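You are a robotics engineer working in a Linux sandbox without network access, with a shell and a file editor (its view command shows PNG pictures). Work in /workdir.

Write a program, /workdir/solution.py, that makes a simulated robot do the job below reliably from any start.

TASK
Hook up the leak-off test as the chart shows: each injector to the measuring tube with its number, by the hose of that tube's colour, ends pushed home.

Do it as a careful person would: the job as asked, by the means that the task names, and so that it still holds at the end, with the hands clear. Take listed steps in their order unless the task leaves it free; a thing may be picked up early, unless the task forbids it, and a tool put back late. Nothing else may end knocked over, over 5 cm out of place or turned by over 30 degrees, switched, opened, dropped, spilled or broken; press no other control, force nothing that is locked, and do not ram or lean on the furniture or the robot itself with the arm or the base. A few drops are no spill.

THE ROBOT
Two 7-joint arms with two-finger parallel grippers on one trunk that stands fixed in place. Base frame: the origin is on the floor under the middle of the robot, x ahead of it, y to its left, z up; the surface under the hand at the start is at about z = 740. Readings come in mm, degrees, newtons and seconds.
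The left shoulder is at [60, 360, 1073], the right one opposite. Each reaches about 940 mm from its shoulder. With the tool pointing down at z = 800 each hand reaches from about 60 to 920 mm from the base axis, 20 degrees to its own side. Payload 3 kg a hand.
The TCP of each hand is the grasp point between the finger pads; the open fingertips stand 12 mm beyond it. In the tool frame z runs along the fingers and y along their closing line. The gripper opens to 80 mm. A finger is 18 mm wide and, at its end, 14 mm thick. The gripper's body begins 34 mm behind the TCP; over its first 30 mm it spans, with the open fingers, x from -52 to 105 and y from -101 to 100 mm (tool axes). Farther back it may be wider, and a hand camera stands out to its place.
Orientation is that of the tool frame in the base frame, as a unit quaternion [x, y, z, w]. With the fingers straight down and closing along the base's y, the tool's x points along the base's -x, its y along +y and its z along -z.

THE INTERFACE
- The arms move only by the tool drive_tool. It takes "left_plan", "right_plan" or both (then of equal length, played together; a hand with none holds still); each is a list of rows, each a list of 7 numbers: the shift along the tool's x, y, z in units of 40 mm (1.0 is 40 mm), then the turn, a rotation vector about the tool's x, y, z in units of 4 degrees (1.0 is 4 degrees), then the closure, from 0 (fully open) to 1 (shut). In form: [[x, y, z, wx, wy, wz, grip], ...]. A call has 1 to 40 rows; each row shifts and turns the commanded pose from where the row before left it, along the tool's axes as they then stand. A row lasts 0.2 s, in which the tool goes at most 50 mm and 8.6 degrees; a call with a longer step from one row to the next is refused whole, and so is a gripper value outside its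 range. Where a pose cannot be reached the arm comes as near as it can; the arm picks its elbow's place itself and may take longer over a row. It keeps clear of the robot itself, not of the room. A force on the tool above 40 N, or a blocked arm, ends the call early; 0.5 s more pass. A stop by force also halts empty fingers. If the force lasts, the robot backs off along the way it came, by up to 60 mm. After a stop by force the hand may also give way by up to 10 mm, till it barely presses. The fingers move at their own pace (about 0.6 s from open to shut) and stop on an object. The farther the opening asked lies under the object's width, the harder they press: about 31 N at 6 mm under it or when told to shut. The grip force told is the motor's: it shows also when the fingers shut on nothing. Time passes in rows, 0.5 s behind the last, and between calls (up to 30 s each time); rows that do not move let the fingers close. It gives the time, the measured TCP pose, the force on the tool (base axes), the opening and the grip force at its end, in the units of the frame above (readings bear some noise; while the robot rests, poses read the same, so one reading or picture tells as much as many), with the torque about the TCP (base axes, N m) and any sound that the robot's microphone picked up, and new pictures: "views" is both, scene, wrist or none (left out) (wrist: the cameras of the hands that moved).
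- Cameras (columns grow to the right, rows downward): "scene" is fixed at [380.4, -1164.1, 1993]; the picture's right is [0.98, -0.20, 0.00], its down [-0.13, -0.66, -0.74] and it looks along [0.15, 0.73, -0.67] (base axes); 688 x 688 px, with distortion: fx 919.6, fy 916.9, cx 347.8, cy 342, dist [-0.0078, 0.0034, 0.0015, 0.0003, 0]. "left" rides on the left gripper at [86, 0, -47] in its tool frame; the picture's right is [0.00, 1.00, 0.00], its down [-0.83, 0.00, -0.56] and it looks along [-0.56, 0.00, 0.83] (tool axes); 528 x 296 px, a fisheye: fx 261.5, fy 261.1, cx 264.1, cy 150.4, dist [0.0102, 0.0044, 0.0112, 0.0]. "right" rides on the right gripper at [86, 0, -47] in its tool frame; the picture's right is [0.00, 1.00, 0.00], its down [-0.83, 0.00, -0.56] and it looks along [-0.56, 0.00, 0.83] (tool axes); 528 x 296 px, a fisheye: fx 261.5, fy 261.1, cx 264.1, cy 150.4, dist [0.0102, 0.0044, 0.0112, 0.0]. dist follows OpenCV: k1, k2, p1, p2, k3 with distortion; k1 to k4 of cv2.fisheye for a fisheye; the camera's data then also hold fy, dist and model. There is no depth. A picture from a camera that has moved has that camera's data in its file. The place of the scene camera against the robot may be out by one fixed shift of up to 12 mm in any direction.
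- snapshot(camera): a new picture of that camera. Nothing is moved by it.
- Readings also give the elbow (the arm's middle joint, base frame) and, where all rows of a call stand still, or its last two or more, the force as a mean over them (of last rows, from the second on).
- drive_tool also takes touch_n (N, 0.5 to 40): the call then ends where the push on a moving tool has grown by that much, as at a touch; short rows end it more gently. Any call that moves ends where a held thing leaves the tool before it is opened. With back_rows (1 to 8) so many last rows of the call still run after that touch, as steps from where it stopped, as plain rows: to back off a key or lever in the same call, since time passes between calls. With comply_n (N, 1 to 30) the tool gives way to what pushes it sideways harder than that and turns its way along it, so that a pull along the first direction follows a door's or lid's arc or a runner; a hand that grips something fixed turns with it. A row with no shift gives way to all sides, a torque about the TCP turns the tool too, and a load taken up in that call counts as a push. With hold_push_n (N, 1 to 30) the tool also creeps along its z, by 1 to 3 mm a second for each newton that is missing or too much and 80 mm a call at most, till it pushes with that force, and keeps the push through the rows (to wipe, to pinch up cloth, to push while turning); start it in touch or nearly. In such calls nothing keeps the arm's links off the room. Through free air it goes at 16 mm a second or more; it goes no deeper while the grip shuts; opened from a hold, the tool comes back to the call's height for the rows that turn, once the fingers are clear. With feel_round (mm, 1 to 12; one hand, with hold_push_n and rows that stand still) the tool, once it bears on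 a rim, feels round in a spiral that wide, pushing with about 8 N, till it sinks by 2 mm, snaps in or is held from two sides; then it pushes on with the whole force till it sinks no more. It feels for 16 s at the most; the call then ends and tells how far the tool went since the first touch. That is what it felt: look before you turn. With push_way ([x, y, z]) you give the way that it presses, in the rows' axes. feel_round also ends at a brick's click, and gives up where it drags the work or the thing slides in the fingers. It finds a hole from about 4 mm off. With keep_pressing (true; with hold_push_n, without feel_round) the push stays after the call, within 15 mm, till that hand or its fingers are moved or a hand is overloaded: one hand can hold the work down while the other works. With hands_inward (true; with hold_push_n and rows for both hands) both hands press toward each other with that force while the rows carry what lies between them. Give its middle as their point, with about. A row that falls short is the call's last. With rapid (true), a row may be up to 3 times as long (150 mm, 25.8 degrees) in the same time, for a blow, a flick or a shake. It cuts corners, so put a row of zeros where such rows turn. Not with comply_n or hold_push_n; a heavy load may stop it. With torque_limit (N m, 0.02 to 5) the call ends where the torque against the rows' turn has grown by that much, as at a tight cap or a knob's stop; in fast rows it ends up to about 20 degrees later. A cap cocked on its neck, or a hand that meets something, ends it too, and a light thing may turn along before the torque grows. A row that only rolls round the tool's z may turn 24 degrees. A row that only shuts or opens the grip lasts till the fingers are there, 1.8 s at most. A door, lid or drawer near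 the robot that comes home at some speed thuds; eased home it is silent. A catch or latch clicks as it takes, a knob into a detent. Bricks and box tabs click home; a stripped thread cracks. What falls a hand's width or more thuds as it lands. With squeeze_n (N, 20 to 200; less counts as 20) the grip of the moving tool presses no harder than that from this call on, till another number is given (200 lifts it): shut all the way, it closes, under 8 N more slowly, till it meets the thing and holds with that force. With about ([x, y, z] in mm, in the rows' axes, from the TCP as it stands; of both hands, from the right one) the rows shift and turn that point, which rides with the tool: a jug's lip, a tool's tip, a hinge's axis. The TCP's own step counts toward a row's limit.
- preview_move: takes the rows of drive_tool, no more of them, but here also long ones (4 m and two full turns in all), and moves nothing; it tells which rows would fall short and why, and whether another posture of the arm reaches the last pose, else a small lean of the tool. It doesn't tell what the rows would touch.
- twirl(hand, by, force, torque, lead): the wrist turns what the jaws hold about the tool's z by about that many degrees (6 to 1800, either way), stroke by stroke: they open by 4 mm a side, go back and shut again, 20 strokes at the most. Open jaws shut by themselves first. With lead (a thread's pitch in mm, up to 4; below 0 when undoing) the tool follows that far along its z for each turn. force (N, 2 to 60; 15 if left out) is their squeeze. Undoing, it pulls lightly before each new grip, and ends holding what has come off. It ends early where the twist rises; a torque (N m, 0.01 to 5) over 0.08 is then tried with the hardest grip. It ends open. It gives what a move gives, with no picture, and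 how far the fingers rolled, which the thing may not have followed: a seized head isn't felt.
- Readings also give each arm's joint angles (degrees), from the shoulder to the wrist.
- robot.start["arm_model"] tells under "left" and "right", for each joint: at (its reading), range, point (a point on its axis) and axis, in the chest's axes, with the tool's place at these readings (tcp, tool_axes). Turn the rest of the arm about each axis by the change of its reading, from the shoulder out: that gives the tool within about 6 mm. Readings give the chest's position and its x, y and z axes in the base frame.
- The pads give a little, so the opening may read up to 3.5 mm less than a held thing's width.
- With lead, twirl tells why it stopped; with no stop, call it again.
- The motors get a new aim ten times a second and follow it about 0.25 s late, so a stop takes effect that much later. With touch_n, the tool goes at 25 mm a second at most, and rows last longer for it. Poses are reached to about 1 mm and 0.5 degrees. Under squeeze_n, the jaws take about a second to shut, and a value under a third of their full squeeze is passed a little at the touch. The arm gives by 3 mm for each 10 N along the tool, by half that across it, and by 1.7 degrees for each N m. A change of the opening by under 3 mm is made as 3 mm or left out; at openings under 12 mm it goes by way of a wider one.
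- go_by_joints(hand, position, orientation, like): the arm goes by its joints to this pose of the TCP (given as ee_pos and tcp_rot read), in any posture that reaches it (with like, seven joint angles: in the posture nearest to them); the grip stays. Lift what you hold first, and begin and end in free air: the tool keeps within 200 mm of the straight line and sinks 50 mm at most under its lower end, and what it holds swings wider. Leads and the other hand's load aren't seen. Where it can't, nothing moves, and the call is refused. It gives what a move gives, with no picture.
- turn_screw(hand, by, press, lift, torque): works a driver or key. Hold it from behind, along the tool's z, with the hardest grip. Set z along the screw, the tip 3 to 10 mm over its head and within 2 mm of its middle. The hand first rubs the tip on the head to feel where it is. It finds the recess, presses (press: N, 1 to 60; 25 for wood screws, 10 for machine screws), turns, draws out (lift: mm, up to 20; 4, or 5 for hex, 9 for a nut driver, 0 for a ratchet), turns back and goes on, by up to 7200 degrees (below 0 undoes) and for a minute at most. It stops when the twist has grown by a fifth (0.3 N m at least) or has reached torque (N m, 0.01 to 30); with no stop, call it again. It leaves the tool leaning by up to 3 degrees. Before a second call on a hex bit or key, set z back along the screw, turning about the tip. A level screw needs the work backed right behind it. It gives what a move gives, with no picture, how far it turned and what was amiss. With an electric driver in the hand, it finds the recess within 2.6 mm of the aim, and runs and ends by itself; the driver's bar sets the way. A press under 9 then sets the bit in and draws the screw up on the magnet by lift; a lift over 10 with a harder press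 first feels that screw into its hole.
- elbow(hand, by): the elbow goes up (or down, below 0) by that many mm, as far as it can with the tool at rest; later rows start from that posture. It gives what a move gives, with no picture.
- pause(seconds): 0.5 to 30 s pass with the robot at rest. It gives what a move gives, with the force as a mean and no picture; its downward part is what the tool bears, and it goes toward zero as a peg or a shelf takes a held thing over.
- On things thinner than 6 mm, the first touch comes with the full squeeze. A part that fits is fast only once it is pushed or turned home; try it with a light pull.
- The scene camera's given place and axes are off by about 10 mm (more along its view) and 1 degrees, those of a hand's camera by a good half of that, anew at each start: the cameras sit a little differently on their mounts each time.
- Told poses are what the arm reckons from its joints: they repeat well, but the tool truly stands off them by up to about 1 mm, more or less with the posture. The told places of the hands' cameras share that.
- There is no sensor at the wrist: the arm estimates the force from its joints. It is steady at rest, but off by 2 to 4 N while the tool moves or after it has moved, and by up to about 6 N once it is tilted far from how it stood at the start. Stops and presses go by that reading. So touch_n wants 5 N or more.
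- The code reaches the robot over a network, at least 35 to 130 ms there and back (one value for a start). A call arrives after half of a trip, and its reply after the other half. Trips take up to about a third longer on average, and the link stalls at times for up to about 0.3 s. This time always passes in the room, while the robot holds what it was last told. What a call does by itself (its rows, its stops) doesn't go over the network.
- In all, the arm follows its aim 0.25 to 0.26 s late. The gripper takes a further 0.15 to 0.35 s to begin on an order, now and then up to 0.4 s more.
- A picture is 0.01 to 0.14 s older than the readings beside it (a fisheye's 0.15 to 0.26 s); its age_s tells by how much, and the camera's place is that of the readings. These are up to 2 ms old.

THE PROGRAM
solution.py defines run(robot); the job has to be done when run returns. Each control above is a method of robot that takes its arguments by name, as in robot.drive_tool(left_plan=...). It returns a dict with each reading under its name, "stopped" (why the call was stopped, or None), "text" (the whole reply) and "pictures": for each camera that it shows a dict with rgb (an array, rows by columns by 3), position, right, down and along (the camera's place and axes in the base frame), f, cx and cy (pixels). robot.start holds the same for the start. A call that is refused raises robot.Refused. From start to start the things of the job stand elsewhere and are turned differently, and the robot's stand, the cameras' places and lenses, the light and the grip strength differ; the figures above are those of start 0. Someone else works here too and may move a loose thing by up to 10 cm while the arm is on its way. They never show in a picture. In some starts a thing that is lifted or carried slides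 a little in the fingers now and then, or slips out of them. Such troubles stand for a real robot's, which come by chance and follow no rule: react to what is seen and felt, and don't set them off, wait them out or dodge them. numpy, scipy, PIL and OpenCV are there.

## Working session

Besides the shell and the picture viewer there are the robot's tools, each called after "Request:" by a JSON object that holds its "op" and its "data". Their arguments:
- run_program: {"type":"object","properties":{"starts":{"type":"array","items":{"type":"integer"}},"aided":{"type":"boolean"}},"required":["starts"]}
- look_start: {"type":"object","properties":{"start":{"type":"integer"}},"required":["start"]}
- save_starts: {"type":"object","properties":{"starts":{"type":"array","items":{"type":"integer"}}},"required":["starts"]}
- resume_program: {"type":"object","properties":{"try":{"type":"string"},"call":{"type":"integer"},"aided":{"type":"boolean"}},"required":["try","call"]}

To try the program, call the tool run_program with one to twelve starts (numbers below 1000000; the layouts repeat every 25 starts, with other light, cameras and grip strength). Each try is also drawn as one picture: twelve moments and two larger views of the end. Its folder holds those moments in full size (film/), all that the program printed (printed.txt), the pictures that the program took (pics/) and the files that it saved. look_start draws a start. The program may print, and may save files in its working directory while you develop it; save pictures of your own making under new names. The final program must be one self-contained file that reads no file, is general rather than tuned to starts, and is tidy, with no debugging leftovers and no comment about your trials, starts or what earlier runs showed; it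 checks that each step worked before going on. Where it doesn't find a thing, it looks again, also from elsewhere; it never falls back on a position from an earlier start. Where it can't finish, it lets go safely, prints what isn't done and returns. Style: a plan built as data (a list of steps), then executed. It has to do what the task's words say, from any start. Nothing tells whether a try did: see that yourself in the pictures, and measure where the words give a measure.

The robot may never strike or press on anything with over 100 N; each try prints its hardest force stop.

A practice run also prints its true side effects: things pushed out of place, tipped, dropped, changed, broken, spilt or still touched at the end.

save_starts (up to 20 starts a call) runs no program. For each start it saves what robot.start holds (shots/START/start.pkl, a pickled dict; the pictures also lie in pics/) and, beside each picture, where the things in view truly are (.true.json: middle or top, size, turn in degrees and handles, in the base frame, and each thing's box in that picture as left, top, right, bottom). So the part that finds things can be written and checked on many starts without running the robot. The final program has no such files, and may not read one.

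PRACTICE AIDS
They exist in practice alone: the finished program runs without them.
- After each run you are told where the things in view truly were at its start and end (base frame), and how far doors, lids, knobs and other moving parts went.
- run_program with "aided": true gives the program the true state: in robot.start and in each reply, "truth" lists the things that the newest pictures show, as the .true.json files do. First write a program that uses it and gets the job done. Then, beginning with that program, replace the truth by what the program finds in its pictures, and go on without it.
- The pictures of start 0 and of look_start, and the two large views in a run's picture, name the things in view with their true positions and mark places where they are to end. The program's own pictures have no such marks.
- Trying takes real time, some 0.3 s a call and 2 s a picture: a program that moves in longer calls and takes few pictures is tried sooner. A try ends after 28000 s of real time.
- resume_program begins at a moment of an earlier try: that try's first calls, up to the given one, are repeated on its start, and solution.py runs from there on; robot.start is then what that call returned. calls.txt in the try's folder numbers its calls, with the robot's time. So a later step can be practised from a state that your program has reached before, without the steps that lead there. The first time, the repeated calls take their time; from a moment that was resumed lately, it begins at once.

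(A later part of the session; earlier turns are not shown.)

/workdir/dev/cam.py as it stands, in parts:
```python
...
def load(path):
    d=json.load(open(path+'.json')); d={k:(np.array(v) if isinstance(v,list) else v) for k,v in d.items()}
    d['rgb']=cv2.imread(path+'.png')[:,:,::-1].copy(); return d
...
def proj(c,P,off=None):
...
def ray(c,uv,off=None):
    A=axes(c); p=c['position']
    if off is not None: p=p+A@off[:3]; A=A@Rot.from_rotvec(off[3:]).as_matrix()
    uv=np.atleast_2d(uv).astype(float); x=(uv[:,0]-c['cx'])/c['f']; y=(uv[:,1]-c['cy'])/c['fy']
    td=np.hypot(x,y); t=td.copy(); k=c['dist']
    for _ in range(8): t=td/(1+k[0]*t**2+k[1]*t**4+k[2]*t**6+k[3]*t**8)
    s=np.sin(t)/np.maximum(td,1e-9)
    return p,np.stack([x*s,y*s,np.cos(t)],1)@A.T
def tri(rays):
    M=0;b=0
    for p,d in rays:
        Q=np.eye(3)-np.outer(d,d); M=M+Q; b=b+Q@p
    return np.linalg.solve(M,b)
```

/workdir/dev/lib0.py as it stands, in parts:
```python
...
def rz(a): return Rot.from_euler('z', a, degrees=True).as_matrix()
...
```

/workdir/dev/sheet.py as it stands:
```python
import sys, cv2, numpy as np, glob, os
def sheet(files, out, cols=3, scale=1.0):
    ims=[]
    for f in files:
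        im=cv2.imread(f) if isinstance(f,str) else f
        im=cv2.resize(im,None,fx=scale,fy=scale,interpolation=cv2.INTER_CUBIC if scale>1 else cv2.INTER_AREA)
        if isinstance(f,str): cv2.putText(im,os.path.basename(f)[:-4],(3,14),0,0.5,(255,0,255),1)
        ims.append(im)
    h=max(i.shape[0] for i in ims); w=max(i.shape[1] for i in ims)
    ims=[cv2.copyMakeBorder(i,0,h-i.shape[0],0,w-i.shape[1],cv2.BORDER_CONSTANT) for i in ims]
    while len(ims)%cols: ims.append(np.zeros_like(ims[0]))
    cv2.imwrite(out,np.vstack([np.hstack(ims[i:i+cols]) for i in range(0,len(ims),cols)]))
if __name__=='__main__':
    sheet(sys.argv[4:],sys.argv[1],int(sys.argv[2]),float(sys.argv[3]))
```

```bash
cd /workdir
cat > dev/kin.py <<'E'
import numpy as np
from scipy.spatial.transform import Rotation as Rot
def spin(a,t):
    K=np.array([[0,-a[2],a[1]],[a[2],0,-a[0]],[-a[1],a[0],0]])
    return np.eye(3)+np.sin(t)*K+(1-np.cos(t))*K@K
class Chain:
    def __init__(s,start,hand):
        m=start['arm_model'][hand]; o=np.array(start['chest position'])
        s.at=np.radians(m['at']); s.lim=np.radians(m['range']); s.pt=np.array(m['point'])+o
        s.ax=np.array(m['axis']); s.ax/=np.linalg.norm(s.ax,axis=1)[:,None]
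        s.p=np.array(m['tcp'])+o; s.R=Rot.from_matrix(np.array(m['tool_axes']).T).as_matrix()
    def fk(s,q):
        R=np.eye(3); t=np.zeros(3); A=np.zeros((7,3)); P=np.zeros((7,3))
        for i in range(7):
            A[i]=R@s.ax[i]; P[i]=R@s.pt[i]+t
            R=R@spin(s.ax[i],q[i]-s.at[i]); t=P[i]-R@s.pt[i]
        return R@s.p+t,R@s.R,A,P
    def ik(s,p,R,q,it=60):
        q=np.array(q,float); mid=s.lim.mean(1); half=(s.lim[:,1]-s.lim[:,0])/2
        for k in range(it):
            x,Q,A,P=s.fk(q)
            e=np.concatenate([(p-x)/300,Rot.from_matrix(R@Q.T).as_rotvec()])
            J=np.vstack([np.cross(A,x-P).T/300,A.T])
            Ji=J.T@np.linalg.inv(J@J.T+1e-3*np.eye(6))
            m=half-abs(q-mid); g=-np.sign(q-mid)*np.exp(-np.maximum(m,0)/0.2)
            d=Ji@e+((np.eye(7)-Ji@J)@g*0.3 if k<it-8 else 0)
            q=np.clip(q+d*min(1,0.4/max(abs(d).max(),1e-9)),s.lim[:,0],s.lim[:,1])
        m=np.degrees(half-abs(q-mid))
        return q,(m.min() if np.linalg.norm(e)<3e-3 else -np.linalg.norm(e)*300),P
E
cat > dev/t5.py <<'E'
import sys; sys.path.insert(0,'dev')
from kin import *; from lib0 import *
d=pickle.load(open('shots/0/start.pkl','rb'))
C={h:Chain(d,h) for h in ('left','right')}
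def grasp(dirn,up,kind,th):
    # dirn: tip direction, up: from the plug toward the hand
    t=np.radians(th); z=-up*np.cos(t)+dirn*np.sin(t); x=(dirn*np.cos(t)+up*np.sin(t))*(1 if kind=='B' else -1)
    return np.stack([x,np.cross(z,x),z],1)
def best(h,p,R):
    b=None
    for q in ([20,30,0,100,0,45,0],[20,30,0,100,0,45,-150],[70,60,-50,100,-40,20,70],[70,60,-50,100,-40,20,-110],[-30,60,50,100,40,20,-50],[70,70,-70,100,90,20,-30],[70,70,-70,100,90,20,-190]):
        r=C[h].ik(np.array(p,float),R,np.radians(q),40)
        if b is None or r[1]>b[1]: b=r
    return b
X,Y,Z=np.eye(3)
for kind,th in (('A',0),('A',20),('B',25),('B',35),('B',45)):
    print(kind,th)
    for x in (750,800):
        print('  inj L',x,[ (y,round(max(best('left',[x,y,890],grasp(-Z,rz(a)@-X,kind,th))[1] for a in (0,-20)))) for y in (-150,-54,47,142,242,344)])
        print('  tube L',x,[ (y,round(best('left',[x-22,y,880],grasp(X,Z,kind,th))[1])) for y in (-250,-200,-150,-100,-50,34)])
    for x in (500,600,700):
        print('  pick L tip-y',x,[ (y,round(best('left',[x,y,753],grasp(-Y,Z,kind,th))[1])) for y in (-180,-100,0,100,200,280)], 'tip+y',[ (y,round(best('left',[x,y,753],grasp(Y,Z,kind,th))[1])) for y in (-200,-150,-100,-50,0,100)])
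E
python3 dev/t5.py
```

```text
A 0
  inj L 750 [(-150, 33), (-54, 41), (47, 32), (142, 26), (242, 16), (344, 28)]
  tube L 750 [(-250, -95), (-200, -63), (-150, -33), (-100, -4), (-50, 41), (34, 52)]
  inj L 800 [(-150, 24), (-54, 35), (47, 34), (142, 26), (242, 17), (344, 29)]
  tube L 800 [(-250, -124), (-200, -96), (-150, -70), (-100, -44), (-50, -19), (34, 39)]
  pick L tip-y 500 [(-180, 47), (-100, 55), (0, 55), (100, 44), (200, 41), (280, 37)] tip+y [(-200, 16), (-150, 17), (-100, 20), (-50, 27), (0, 33), (100, 39)]
  pick L tip-y 600 [(-180, 33), (-100, 44), (0, 53), (100, 59), (200, 55), (280, 52)] tip+y [(-200, 3), (-150, 10), (-100, 18), (-50, 24), (0, 31), (100, 34)]
  pick L tip-y 700 [(-180, -38), (-100, 25), (0, 40), (100, 47), (200, 52), (280, 54)] tip+y [(-200, -70), (-150, -32), (-100, 8), (-50, 17), (0, 24), (100, 31)]
A 20
  inj L 750 [(-150, 39), (-54, 48), (47, 35), (142, 17), (242, 4), (344, 15)]
  tube L 750 [(-250, -52), (-200, -15), (-150, 36), (-100, 45), (-50, 51), (34, 59)]
  inj L 800 [(-150, 28), (-54, 41), (47, 40), (142, 19), (242, 7), (344, 18)]
  tube L 800 [(-250, -81), (-200, -54), (-150, -20), (-100, 32), (-50, 42), (34, 51)]
  pick L tip-y 500 [(-180, 50), (-100, 51), (0, 48), (100, 45), (200, 39), (280, 37)] tip+y [(-200, 11), (-150, 15), (-100, 16), (-50, 16), (0, 17), (100, 27)]
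  pick L tip-y 600 [(-180, 40), (-100, 48), (0, 55), (100, 57), (200, 53), (280, 51)] tip+y [(-200, -50), (-150, -8), (-100, 6), (-50, 10), (0, 16), (100, 26)]
  pick L tip-y 700 [(-180, -2), (-100, 34), (0, 43), (100, 49), (200, 52), (280, 54)] tip+y [(-200, -119), (-150, -89), (-100, -53), (-50, -18), (0, 10), (100, 21)]
B 25
  inj L 750 [(-150, 23), (-54, 23), (47, 34), (142, 16), (242, 10), (344, 21)]
  tube L 750 [(-250, -39), (-200, -5), (-150, 39), (-100, 47), (-50, 52), (34, 58)]
  inj L 800 [(-150, 21), (-54, 23), (47, 25), (142, 18), (242, 14), (344, 25)]
  tube L 800 [(-250, -74), (-200, -41), (-150, -9), (-100, 36), (-50, 44), (34, 52)]
  pick L tip-y 500 [(-180, 35), (-100, 41), (0, 48), (100, 44), (200, 39), (280, 37)] tip+y [(-200, 27), (-150, 39), (-100, 46), (-50, 52), (0, 57), (100, 54)]
  pick L tip-y 600 [(-180, 29), (-100, 35), (0, 45), (100, 55), (200, 54), (280, 52)] tip+y [(-200, -45), (-150, -10), (-100, 32), (-50, 40), (0, 46), (100, 55)]
  pick L tip-y 700 [(-180, 13), (-100, 27), (0, 38), (100, 47), (200, 52), (280, 53)] tip+y [(-200, -105), (-150, -73), (-100, -45), (-50, -15), (0, 27), (100, 41)]
B 35
  inj L 750 [(-150, 33), (-54, 33), (47, 31), (142, 32), (242, 26), (344, 32)]
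  tube L 750 [(-250, -24), (-200, 31), (-150, 42), (-100, 48), (-50, 53), (34, 52)]
  inj L 800 [(-150, 29), (-54, 35), (47, 34), (142, 32), (242, 32), (344, 42)]
  tube L 800 [(-250, -58), (-200, -24), (-150, 29), (-100, 39), (-50, 45), (34, 53)]
  pick L tip-y 500 [(-180, 46), (-100, 46), (0, 49), (100, 44), (200, 39), (280, 38)] tip+y [(-200, -21), (-150, 30), (-100, 40), (-50, 47), (0, 53), (100, 60)]
  pick L tip-y 600 [(-180, 36), (-100, 47), (0, 54), (100, 59), (200, 55), (280, 54)] tip+y [(-200, -71), (-150, -37), (-100, -1), (-50, 33), (0, 41), (100, 51)]
  pick L tip-y 700 [(-180, 22), (-100, 35), (0, 43), (100, 48), (200, 51), (280, 52)] tip+y [(-200, -118), (-150, -100), (-100, -69), (-50, -38), (0, -8), (100, 36)]
B 45
  inj L 750 [(-150, 41), (-54, 43), (47, 38), (142, 43), (242, 46), (344, 48)]
  tube L 750 [(-250, -9), (-200, 34), (-150, 43), (-100, 49), (-50, 54), (34, 47)]
  inj L 800 [(-150, 31), (-54, 41), (47, 37), (142, 39), (242, 43), (344, 46)]
  tube L 800 [(-250, -46), (-200, -10), (-150, 32), (-100, 41), (-50, 46), (34, 48)]
  pick L tip-y 500 [(-180, 46), (-100, 50), (0, 53), (100, 44), (200, 40), (280, 40)] tip+y [(-200, -53), (-150, -10), (-100, 32), (-50, 41), (0, 47), (100, 56)]
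  pick L tip-y 600 [(-180, 39), (-100, 46), (0, 52), (100, 57), (200, 57), (280, 56)] tip+y [(-200, -99), (-150, -63), (-100, -29), (-50, 22), (0, 34), (100, 46)]
  pick L tip-y 700 [(-180, 23), (-100, 34), (0, 42), (100, 47), (200, 49), (280, 49)] tip+y [(-200, -156), (-150, -115), (-100, -94), (-50, -63), (0, -32), (100, 29)]
```

```bash
cd /workdir && cat > dev/lib0.py <<'E'
import numpy as np, pickle
from scipy.spatial.transform import Rotation as Rot
DOWN = np.diag([-1.0, 1.0, -1.0]); X, Y, Z = np.eye(3)
LOG = open('log.txt', 'w') if __name__ != 'lib0' else None
def say(*a): print(*a, file=LOG, flush=True)
def rz(a): return Rot.from_euler('z', a, degrees=True).as_matrix()
def ry(a): return Rot.from_euler('y', a, degrees=True).as_matrix()
def rx(a): return Rot.from_euler('x', a, degrees=True).as_matrix()
def ori(yaw=0, pitch=0): return rz(yaw) @ ry(-pitch) @ DOWN
def grasp(dirn,up,kind,th):
    t=np.radians(th); z=-up*np.cos(t)+dirn*np.sin(t); x=(dirn*np.cos(t)+up*np.sin(t))*(1 if kind=='B' else -1)
    return np.stack([x,np.cross(z,x),z],1)
class Arm:
    def __init__(s, robot, hand):
        s.robot, s.hand, s.grip = robot, hand, 0.0
        s.take(robot.start); s.sync()
    def sync(s): s.cp, s.cR = s.p, s.R
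    def take(s, r):
        s.r = r
        s.p = np.array(r[s.hand + '_ee_pos'], float)
        s.R = Rot.from_quat(r[s.hand + '_tcp_rot']).as_matrix()
        return r
    def rows(s, wps, step=40, turn=7, tail=0):
        rows = []; p, R = s.cp, s.cR
        for q, Q in wps:
            q = np.array(q, float)
            rv = Rot.from_matrix(R.T @ Q).as_rotvec()
            n = max(1, int(np.ceil(max(np.linalg.norm(q - p) / step, np.degrees(np.linalg.norm(rv)) / turn))))
            for i in range(n):
                Ri = R @ Rot.from_rotvec(rv * i / n).as_matrix()
                rows.append([*(Ri.T @ (q - p) / n / 40), *(np.degrees(rv) / n / 4), s.grip])
            p, R = q, Q
        rows += [[0] * 6 + [s.grip]] * tail
        return [[float(v) for v in r] for r in rows]
    def tell(s, tag):
        r = s.r; h = s.hand
        say(h[0], tag, np.round(s.p, 1), 'err', np.round(s.p - s.cp, 1), np.round(np.degrees(Rot.from_matrix(s.cR.T @ s.R).as_rotvec()), 1), r['stopped'], 'F', r[h + '_force'], 'o', r[h + '_opening'], r[h + '_grasp_force'], 'j', np.round(r[h + '_joint angles']).astype(int), r.get('sound', ''))
        extra = [l for l in r['text'].split('\n') if not l.startswith(('time_s', 'left_', 'right_', 'chest', 'left joints', 'right joints', 'pictures', 'truth'))]
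        if extra: say('     ', extra)
    def go(s, p, R=None, step=40, turn=7, tail=0, **kw):
        R = s.cR if R is None else R
        rows = s.rows([(p, R)], step, turn, tail)
        while rows:
            r = s.take(s.robot.drive_tool(**{s.hand + '_plan': rows[:40]}, **kw)); rows = rows[40:]
        s.cp, s.cR = np.array(p, float), R
        s.tell('go')
        if r['stopped'] or np.linalg.norm(s.cp - s.p) > 4: s.sync()
        return r
    def jaws(s, opening, **kw):
        s.grip = 1 - opening / 80
        s.take(s.robot.drive_tool(**{s.hand + '_plan': [[0] * 6 + [s.grip]]}, **kw)); s.tell('jaws')
    def snap(s, *cams):
        return [s.robot.snapshot(camera=c)['pictures'][c] for c in (cams or (s.hand,))]
E
cat dev/lib0.py > solution.py; cat >> solution.py <<'E'
def run(robot):
    L, R = Arm(robot, 'left'), Arm(robot, 'right')
    L.go([480, 420, 1050], ori())
    d = np.array([4, 20, 0.]); d /= np.linalg.norm(d)
    Q = grasp(d, Z, 'A', 0); c = np.array([543, -26, 747.])
    R.jaws(30)
    R.go(c + Z * 50, Q, tail=1); R.snap()
    R.go(c + Z * 6.5, step=15, tail=1); R.snap()
    R.jaws(0); R.snap()
    R.go(c + Z * 60, step=20, tail=1); R.snap('right', 'scene')
    R.go(c + Z * 134, step=20, tail=1); R.snap('right', 'scene')
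    hole = np.array([744, -67.5, 875]); Q = grasp(X, Z, 'A', 0)
    R.go(hole - X * 60 + Z * 6.5, Q, step=25, tail=1); R.snap('right', 'scene')
    R.go(hole - X * 30 + Z * 6.5, Q, step=25, tail=1); R.snap('right')
    for k in range(8):
        R.go(hole - X * (26 - 2 * k) + Z * 6.5, Q, step=1, tail=2)
    R.snap('right', 'scene')
    R.go(hole - X * 6 + Z * 6.5, Q, step=1, tail=2, touch_n=28)
    R.snap('right')
    R.jaws(26); R.snap('right')
    R.go(R.p + Z * 50, step=15, tail=1); R.snap('right', 'scene')
    R.go([600, -50, 950], ori(), tail=1); R.snap('right', 'scene')
E
```

```text
(no output)
```

Request:
{"op": "run_program", "data": {"starts": [0], "aided": true}}

```text
start 0: the program ran to its end; ended at 38 s after 39 calls; force stops 0; side effects: none; picture: runs/006_start0/film.png
truly, at the start (base frame, mm): red hose middle [492.0, -168.0, 743.0]; red hose end middle [493.0, -17.0, 747.0], turned 10.0 degrees; red hose end middle [543.0, -26.0, 747.0], turned 162.0 degrees; blue hose middle [663.0, 346.0, 743.0]; blue hose end middle [614.0, 203.0, 747.0], turned 8.0 degrees; blue hose end middle [663.0, 195.0, 747.0], turned 107.0 degrees; yellow hose middle [600.0, 170.0, 743.0]; yellow hose end middle [594.0, 43.0, 747.0], turned 18.0 degrees; yellow hose end middle [639.0, 22.0, 747.0], turned 151.0 degrees; green hose middle [692.0, -234.0, 743.0]; green hose end middle [637.0, -97.0, 747.0], turned -167.0 degrees; green hose end middle [684.0, -81.0, 747.0], turned 24.0 degrees
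truly, at the end (base frame, mm): red hose middle [575.0, -124.0, 782.0]; red hose end middle [478.0, 25.0, 747.0], turned 11.0 degrees; red hose end middle [731.0, -67.0, 875.0], turned 88.0 degrees; blue hose middle [663.0, 346.0, 743.0]; blue hose end middle [614.0, 203.0, 747.0], turned 8.0 degrees; blue hose end middle [663.0, 195.0, 747.0], turned 107.0 degrees; yellow hose middle [600.0, 170.0, 743.0]; yellow hose end middle [594.0, 43.0, 747.0], turned 18.0 degrees; yellow hose end middle [639.0, 22.0, 747.0], turned 151.0 degrees; green hose middle [692.0, -234.0, 743.0]; green hose end middle [637.0, -97.0, 747.0], turned -167.0 degrees; green hose end middle [684.0, -81.0, 747.0], turned 24.0 degrees; hose chart middle [995.0, -43.0, 873.0], turned -81.0 degrees
```

```bash
cd /workdir && D=$(ls -d runs/*_start0 | tail -1); echo $D; cat $D/log.txt; python3 dev/sheet.py v/a.png 3 1 $(ls $D/pics/*right.png | tail -n +2)
```

```text
runs/006_start0
l go [ 479.6  419.3 1049.5] err [-0.4 -0.7 -0.5] [ 0.1 -0.1  0. ] None F [0.6, -1.0, 2.1] o 80.2 0.0 j [ -5 -20  -3 143  -1  57  -7] 
r jaws [ 479.8 -206.1 1093.6] err [0. 0. 0.] [0. 0. 0.] None F [-1.3, -0.3, 0.0] o 29.6 0.0 j [ 11 -19   8 135   3  63  18] 
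r go [542.3 -25.7 797. ] err [-0.7  0.3  0. ] [ 0.1  0.2 -0.1] None F [1.0, 0.1, 2.6] o 29.6 0.2 j [ 20  33  14 118 -15  31 -34] 
r go [542.8 -25.2 753.8] err [-0.2  0.8  0.3] [ 0.1  0.2 -0. ] None F [-1.5, -1.4, 3.4] o 29.6 0.0 j [ 22  39  12 116 -17  27 -32] 
r jaws [542.8 -25.2 753.7] err [-0.2  0.8  0.2] [ 0.2  0.1 -0. ] None F [-1.4, -1.3, 3.4] o 12.5 31.4 j [ 22  39  12 116 -17  27 -32] 
r go [542.3 -25.3 806.9] err [-0.7  0.7 -0.1] [-0.2  0.1 -0. ] None F [0.8, 0.9, 3.0] o 12.9 30.9 j [ 19  32  15 118 -15  32 -34] 
r go [542.4 -25.9 881.6] err [-0.6  0.1  0.6] [-0.2  0.  -0. ] None F [-1.7, 1.1, 1.3] o 12.9 31.2 j [ 17  23  18 119 -11  40 -37] 
r go [684.1 -67.  881.1] err [ 0.1  0.5 -0.4] [-0.2  0.1  0. ] None F [-0.7, -0.1, 1.1] o 12.9 31.3 j [24 37  2 94 -1 49 26] 
r go [713.8 -67.4 880.9] err [-0.2  0.1 -0.6] [-0.2  0.1  0.1] None F [0.4, 1.9, 0.9] o 12.9 30.6 j [23 42  1 85 -1 53 25] 
r go [717.5 -66.8 881.1] err [-0.5  0.7 -0.4] [-0.2  0.1  0.1] None F [1.5, 1.1, 1.9] o 12.9 30.6 j [23 42  1 84 -1 54 25] 
r go [719.6 -67.2 880.8] err [-0.4  0.3 -0.7] [-0.2  0.1  0.1] None F [1.4, -0.8, 2.3] o 12.9 31.5 j [23 43  1 84 -1 54 24] 
r go [721.6 -67.5 881. ] err [-0.4  0.  -0.5] [-0.2  0.1  0.1] None F [1.0, -0.4, 2.9] o 12.9 30.6 j [23 43  1 83 -1 54 24] 
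r go [723.2 -67.5 880.8] err [-0.8  0.  -0.7] [-0.2  0.1  0. ] None F [-1.5, 0.4, 2.8] o 12.9 30.9 j [23 44  1 82 -1 54 24] 
r go [723.7 -67.4 880.7] err [-2.3  0.1 -0.8] [-0.1  0.3  0.1] None F [-6.9, -1.5, 3.9] o 12.9 31.2 j [23 44  1 82 -1 55 24] 
r go [725.8 -67.1 881.6] err [-2.2  0.4  0.1] [-0.1  0.2  0.1] None F [-7.8, -1.4, 4.1] o 12.9 31.0 j [23 44  1 81 -1 55 24] 
r go [726.6 -67.1 881.7] err [-3.4  0.4  0.2] [-0.1  0.2  0.2] None F [-12.0, -2.1, 4.8] o 12.9 30.6 j [23 44  1 81 -1 55 24] 
r go [728.8 -67.2 881.8] err [-3.2  0.3  0.3] [-0.1  0.3  0.1] None F [-14.1, -1.7, 5.1] o 12.9 30.8 j [23 45  1 80 -1 56 24] 
r go [731.7 -67.  881.8] err [-6.3  0.5  0.3] [0.  0.6 0. ] None F [-21.5, -4.7, 7.6] o 12.9 31.4 j [22 45  1 79 -1 56 24] 
      ['heard: snap']
r jaws [731.7 -67.1 881.8] err [ 0.  -0.1  0. ] [0. 0. 0.] None F [0.5, -0.1, 1.7] o 25.8 0.0 j [22 45  1 79 -1 56 24] 
r go [737.4 -67.3 930.7] err [ 5.7 -0.2 -1.1] [ 0.1 -0.5  0. ] None F [0.2, 0.6, 1.2] o 25.8 0.1 j [22 42  1 76 -1 61 24] 
r go [599.4 -50.  950.7] err [-0.6  0.   0.7] [0. 0. 0.] None F [-0.6, -0.8, 3.2] o 25.8 0.2 j [ 27  20   3 110  -1  50  31] 
```

View /workdir/v/a.png

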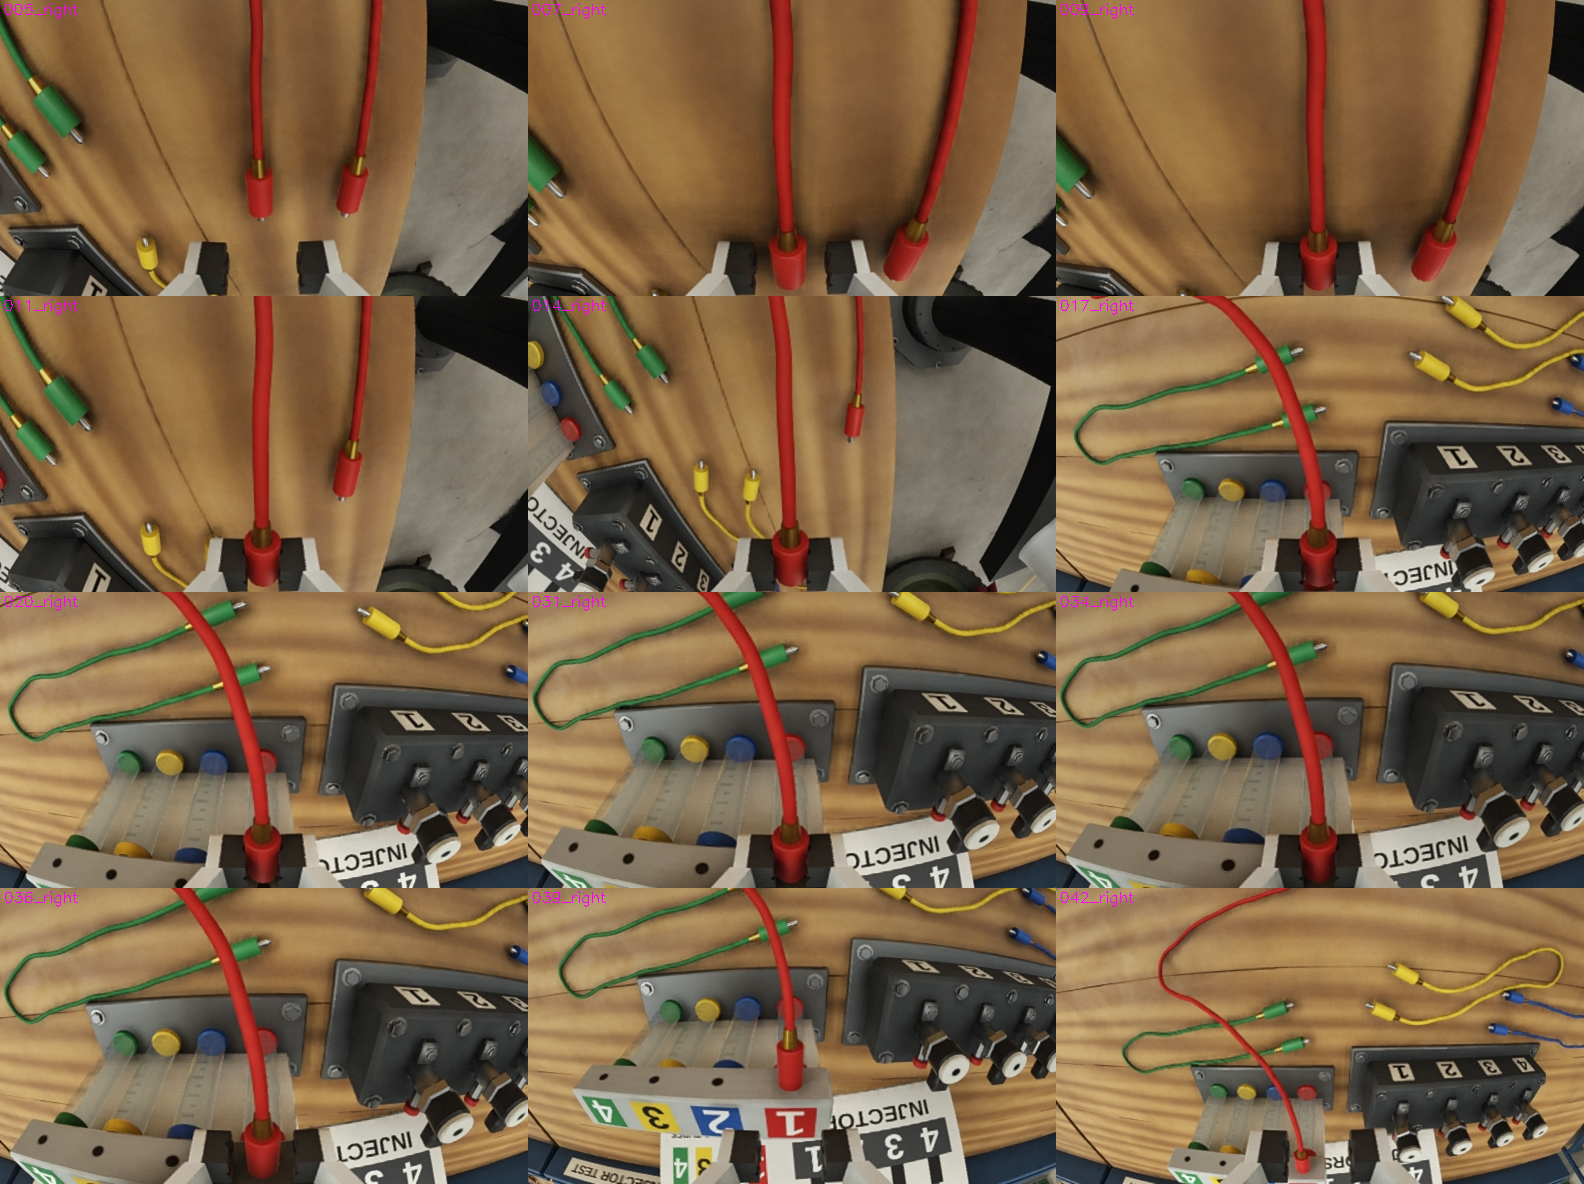

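```bash
cd /workdir && python3 - <<'E'
import sys,glob,cv2; sys.path.insert(0,'dev')
from sheet import sheet
fs=sorted(glob.glob('runs/006_start0/pics/*scene.png'))[1:]
sheet([cv2.imread(f)[280:600,240:540] for f in fs],'v/a.png',3,1.7)
E
```

```text
(no output)
```

View /workdir/v/a.png

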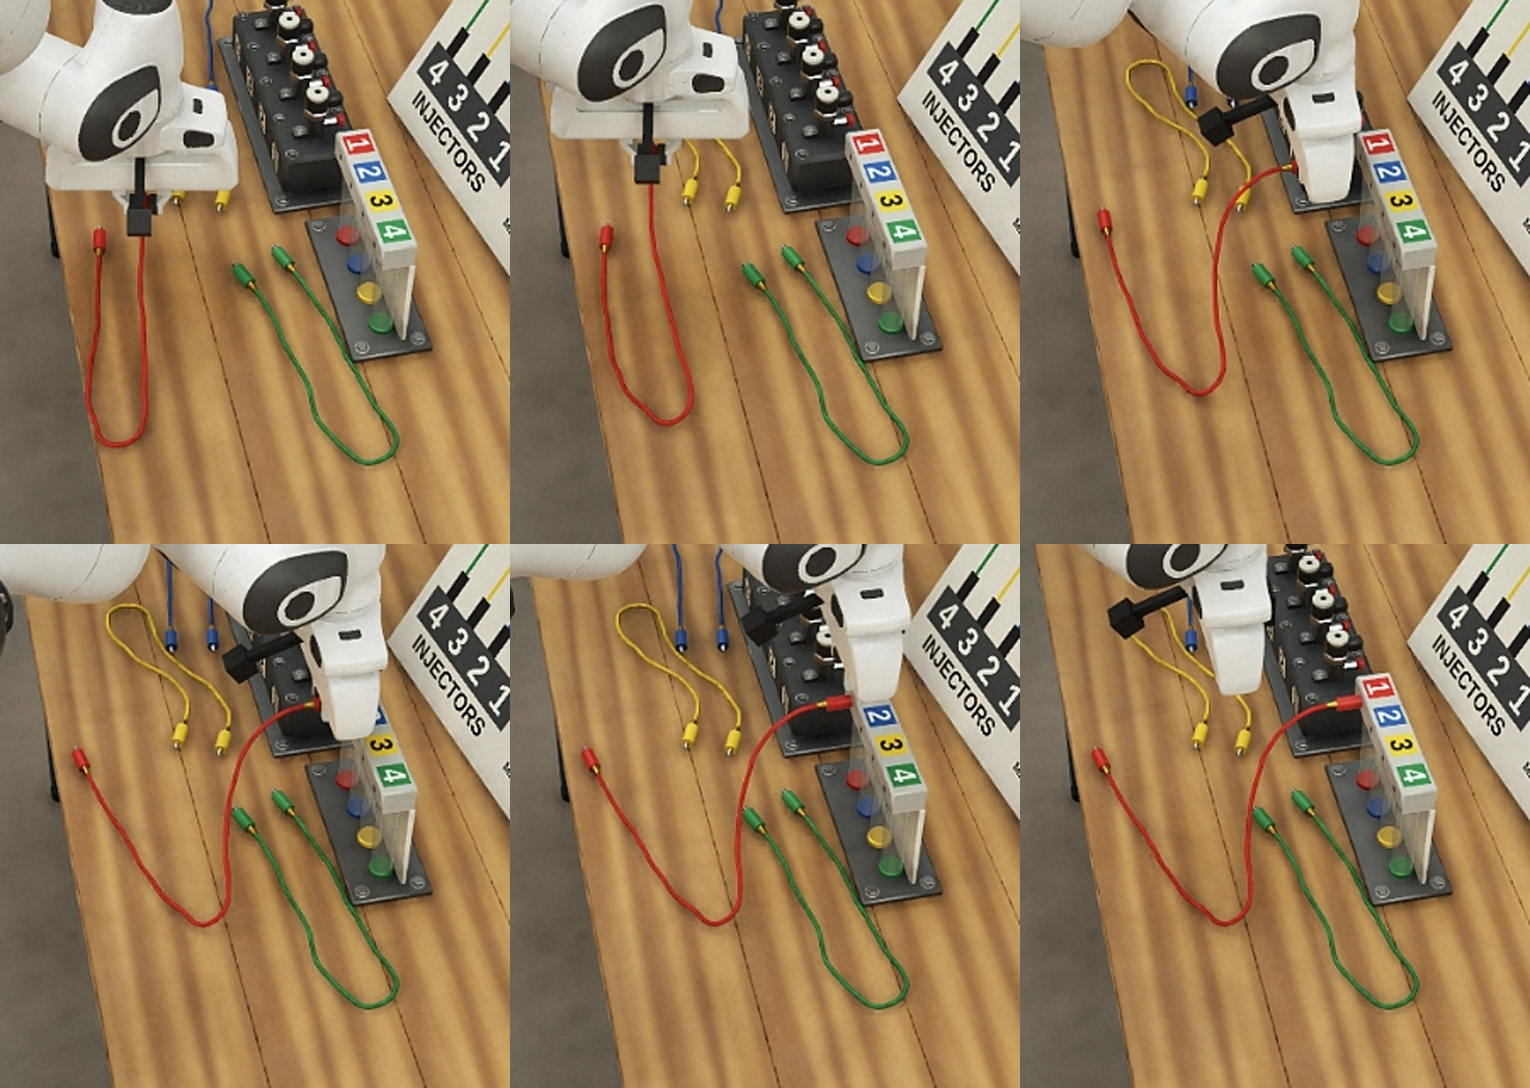

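```bash
cd /workdir && cat > dev/t6.py <<'E'
import sys; sys.path.insert(0,'dev')
from cam import *
from sheet import sheet
off=np.array([0.7,-4.5,-8.5,*np.radians([0.39,0.44,0.45])])
C={n:load(f'runs/004_start0/pics/{n}_right') for n in ['008','015','020','022','029','031','033']}
def T(**o):
    rs=[(ray(C[n[1:]],u,off)[0],ray(C[n[1:]],u,off)[1][0]) for n,u in o.items()]
    return tri(rs).round(1)
def plane(c,o,u,v,w,h,s=0.5):
    V,U=np.mgrid[0:h,0:w]*s
    P=np.array(o)+U[...,None]*np.array(u)+V[...,None]*np.array(v)
    uv=proj(c,P.reshape(-1,3),off).astype(np.float32).reshape(h,w,2)
    im=cv2.remap(c['rgb'],uv[...,0],uv[...,1],cv2.INTER_CUBIC)[:,:,::-1].copy()
    return (255*(im/255)**0.7).astype(np.uint8)
def box(im,c,lo,hi,col):
    import itertools
    V=np.array(list(itertools.product(*zip(lo,hi))),float)
    for a,b in itertools.combinations(V,2):
        if (a!=b).sum()==1:
            uv=proj(c,np.linspace(a,b,20),off)*2+0.5
            cv2.polylines(im,[np.round(uv*8).astype(np.int32)],False,col,1,cv2.LINE_AA,3)
ims=[]
for n in ('008','022','031','015'):
    im=cv2.resize(C[n]['rgb'][:,:,::-1],None,fx=2,fy=2,interpolation=cv2.INTER_CUBIC); im=(255*(im/255)**0.7).astype(np.uint8)
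    box(im,C[n],(705,15,746),(795,275,800),(0,0,255))
    box(im,C[n],(690,-5,740),(810,295,746),(0,255,0))
    box(im,C[n],(744,-215,863),(770,-46,887),(0,0,255))
    box(im,C[n],(720,-230,740),(795,-31,746),(0,255,0))
    ims.append(im[:,100:1000])
sheet(ims,'v/a.png',2,1)
E
python3 dev/t6.py
```

```text
(no output)
```

View /workdir/v/a.png

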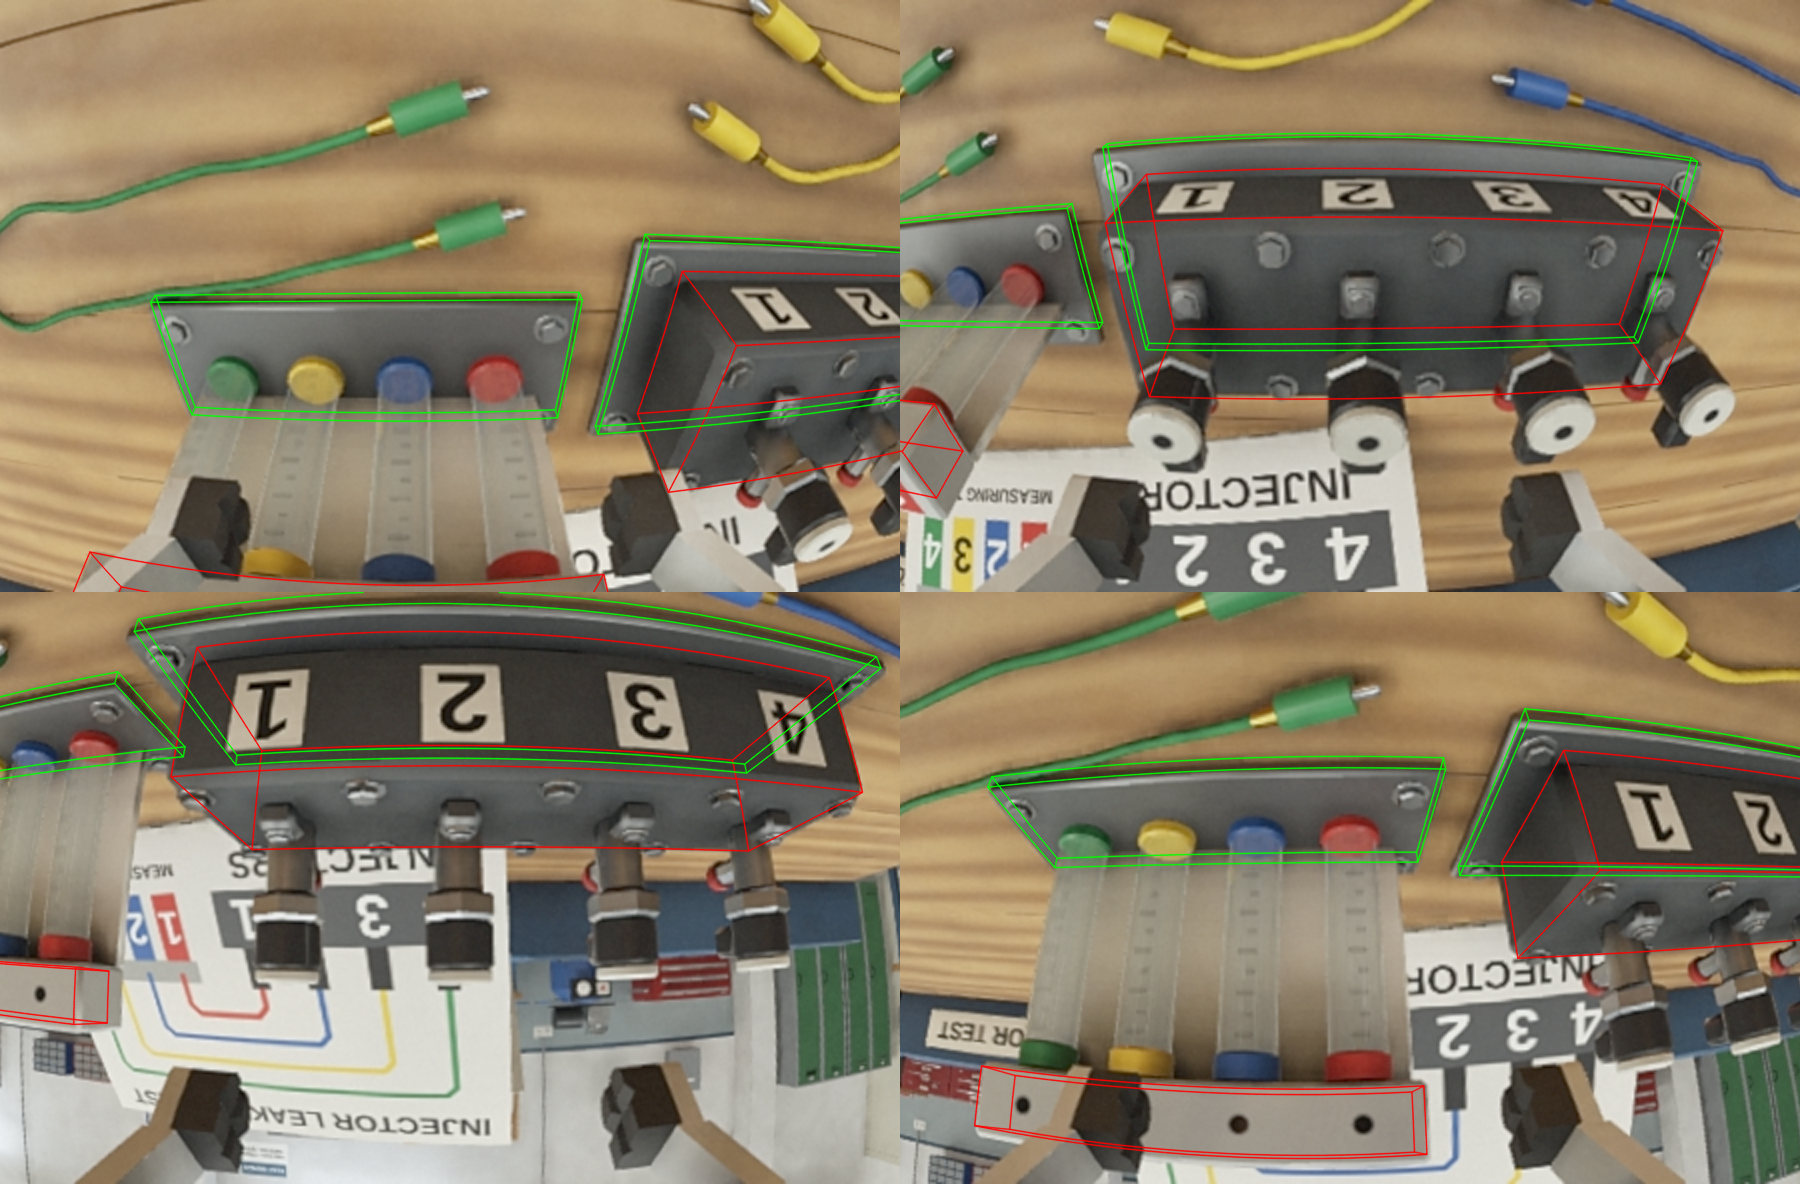

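```bash
cd /workdir
cat dev/lib0.py > solution.py; cat >> solution.py <<'E'
def run(robot):
    L, R = Arm(robot, 'left'), Arm(robot, 'right')
    R.go([480, -380, 1050], ori())
    d = np.array([-4, -20, 0.]); d /= np.linalg.norm(d); c = np.array([663, 195, 747.])
    y = -d; side = np.cross(y, Z); t = np.radians(20)
    z = -Z * np.cos(t) + side * np.sin(t); Q = np.stack([np.cross(y, z), y, z], 1)
    for gap in (5.5, 4.5, 3.5, 2.5, 1.5):
        L.jaws(52)
        p = c - z * (12 + gap)
        L.go(p + Z * 30, Q, tail=1)
        L.go(p, step=10, tail=1); L.snap()
        L.jaws(0)
        L.go(p + Z * 20, step=10, tail=1); L.snap()
        say([t['centre'] for t in robot.snapshot(camera='left')['truth'] if t['name'] == 'blue hose end'])
        L.go(p, step=10, tail=1)
        L.jaws(52)
        L.go(p + Z * 30, Q, tail=1)
    L.go([600, 150, 900], ori())
    d = np.array([-8, -19, 0.]); d /= np.linalg.norm(d); c = np.array([594, 43, 747.])
    Q = grasp(d, Z, 'B', 35); p = c + Z * 9.3 - d * 3
    L.jaws(28)
    L.go(p + Z * 50, Q, tail=1); L.snap()
    L.go(p, step=15, tail=1); L.snap()
    L.jaws(0); L.snap('left', 'scene')
    held = Q.T @ (c - p)
    L.go(p + Z * 200, step=25, tail=1); L.snap('left', 'scene')
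    hole = np.array([750.3, 177.5, 865])
    Q = grasp(-Z, rz(-35) @ -X, 'B', 35)
    at = lambda h: hole + Z * h - Q @ held
    L.go([620, 200, 980], ori(), step=25, tail=1); L.snap('left', 'scene')
    L.go(at(70), Q, step=25, tail=1); L.snap('left', 'scene')
    L.go(at(30), Q, step=15, tail=1); L.snap('left')
    for k in range(7):
        L.go(at(24 - 3 * k), Q, step=1.5, tail=2)
    L.snap('left', 'scene')
    L.jaws(30); L.snap()
    L.go(L.cp - Q[:, 2] * 60, step=15, tail=1); L.snap('left', 'scene')
    L.go(L.cp - Q[:, 2] * 120, step=15, tail=1); L.snap('left', 'scene')
E
```

```text
(no output)
```

Request:
{"op": "run_program", "data": {"starts": [0], "aided": true}}

```text
start 0: the program ran to its end; ended at 94 s after 93 calls; force stops 0; side effects: none; picture: runs/007_start0/film.png
truly, at the start (base frame, mm): red hose middle [492.0, -168.0, 743.0]; red hose end middle [493.0, -17.0, 747.0], turned 10.0 degrees; red hose end middle [543.0, -26.0, 747.0], turned 162.0 degrees; blue hose middle [663.0, 346.0, 743.0]; blue hose end middle [614.0, 203.0, 747.0], turned 8.0 degrees; blue hose end middle [663.0, 195.0, 747.0], turned 107.0 degrees; yellow hose middle [600.0, 170.0, 743.0]; yellow hose end middle [594.0, 43.0, 747.0], turned 18.0 degrees; yellow hose end middle [639.0, 22.0, 747.0], turned 151.0 degrees; green hose middle [692.0, -234.0, 743.0]; green hose end middle [637.0, -97.0, 747.0], turned -167.0 degrees; green hose end middle [684.0, -81.0, 747.0], turned 24.0 degrees
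truly, at the end (base frame, mm): red hose middle [492.0, -168.0, 743.0]; red hose end middle [493.0, -17.0, 747.0], turned 10.0 degrees; red hose end middle [543.0, -26.0, 747.0], turned 162.0 degrees; blue hose middle [665.0, 346.0, 743.0]; blue hose end middle [614.0, 203.0, 747.0], turned 8.0 degrees; blue hose end middle [669.0, 195.0, 747.0], turned 139.0 degrees; yellow hose middle [712.0, 191.0, 812.0]; yellow hose end middle [750.0, 177.0, 878.0], turned 147.0 degrees; yellow hose end middle [653.0, 14.0, 749.0], turned -23.0 degrees; green hose middle [692.0, -234.0, 743.0]; green hose end middle [637.0, -97.0, 747.0], turned -167.0 degrees; green hose end middle [684.0, -81.0, 747.0], turned 24.0 degrees
```

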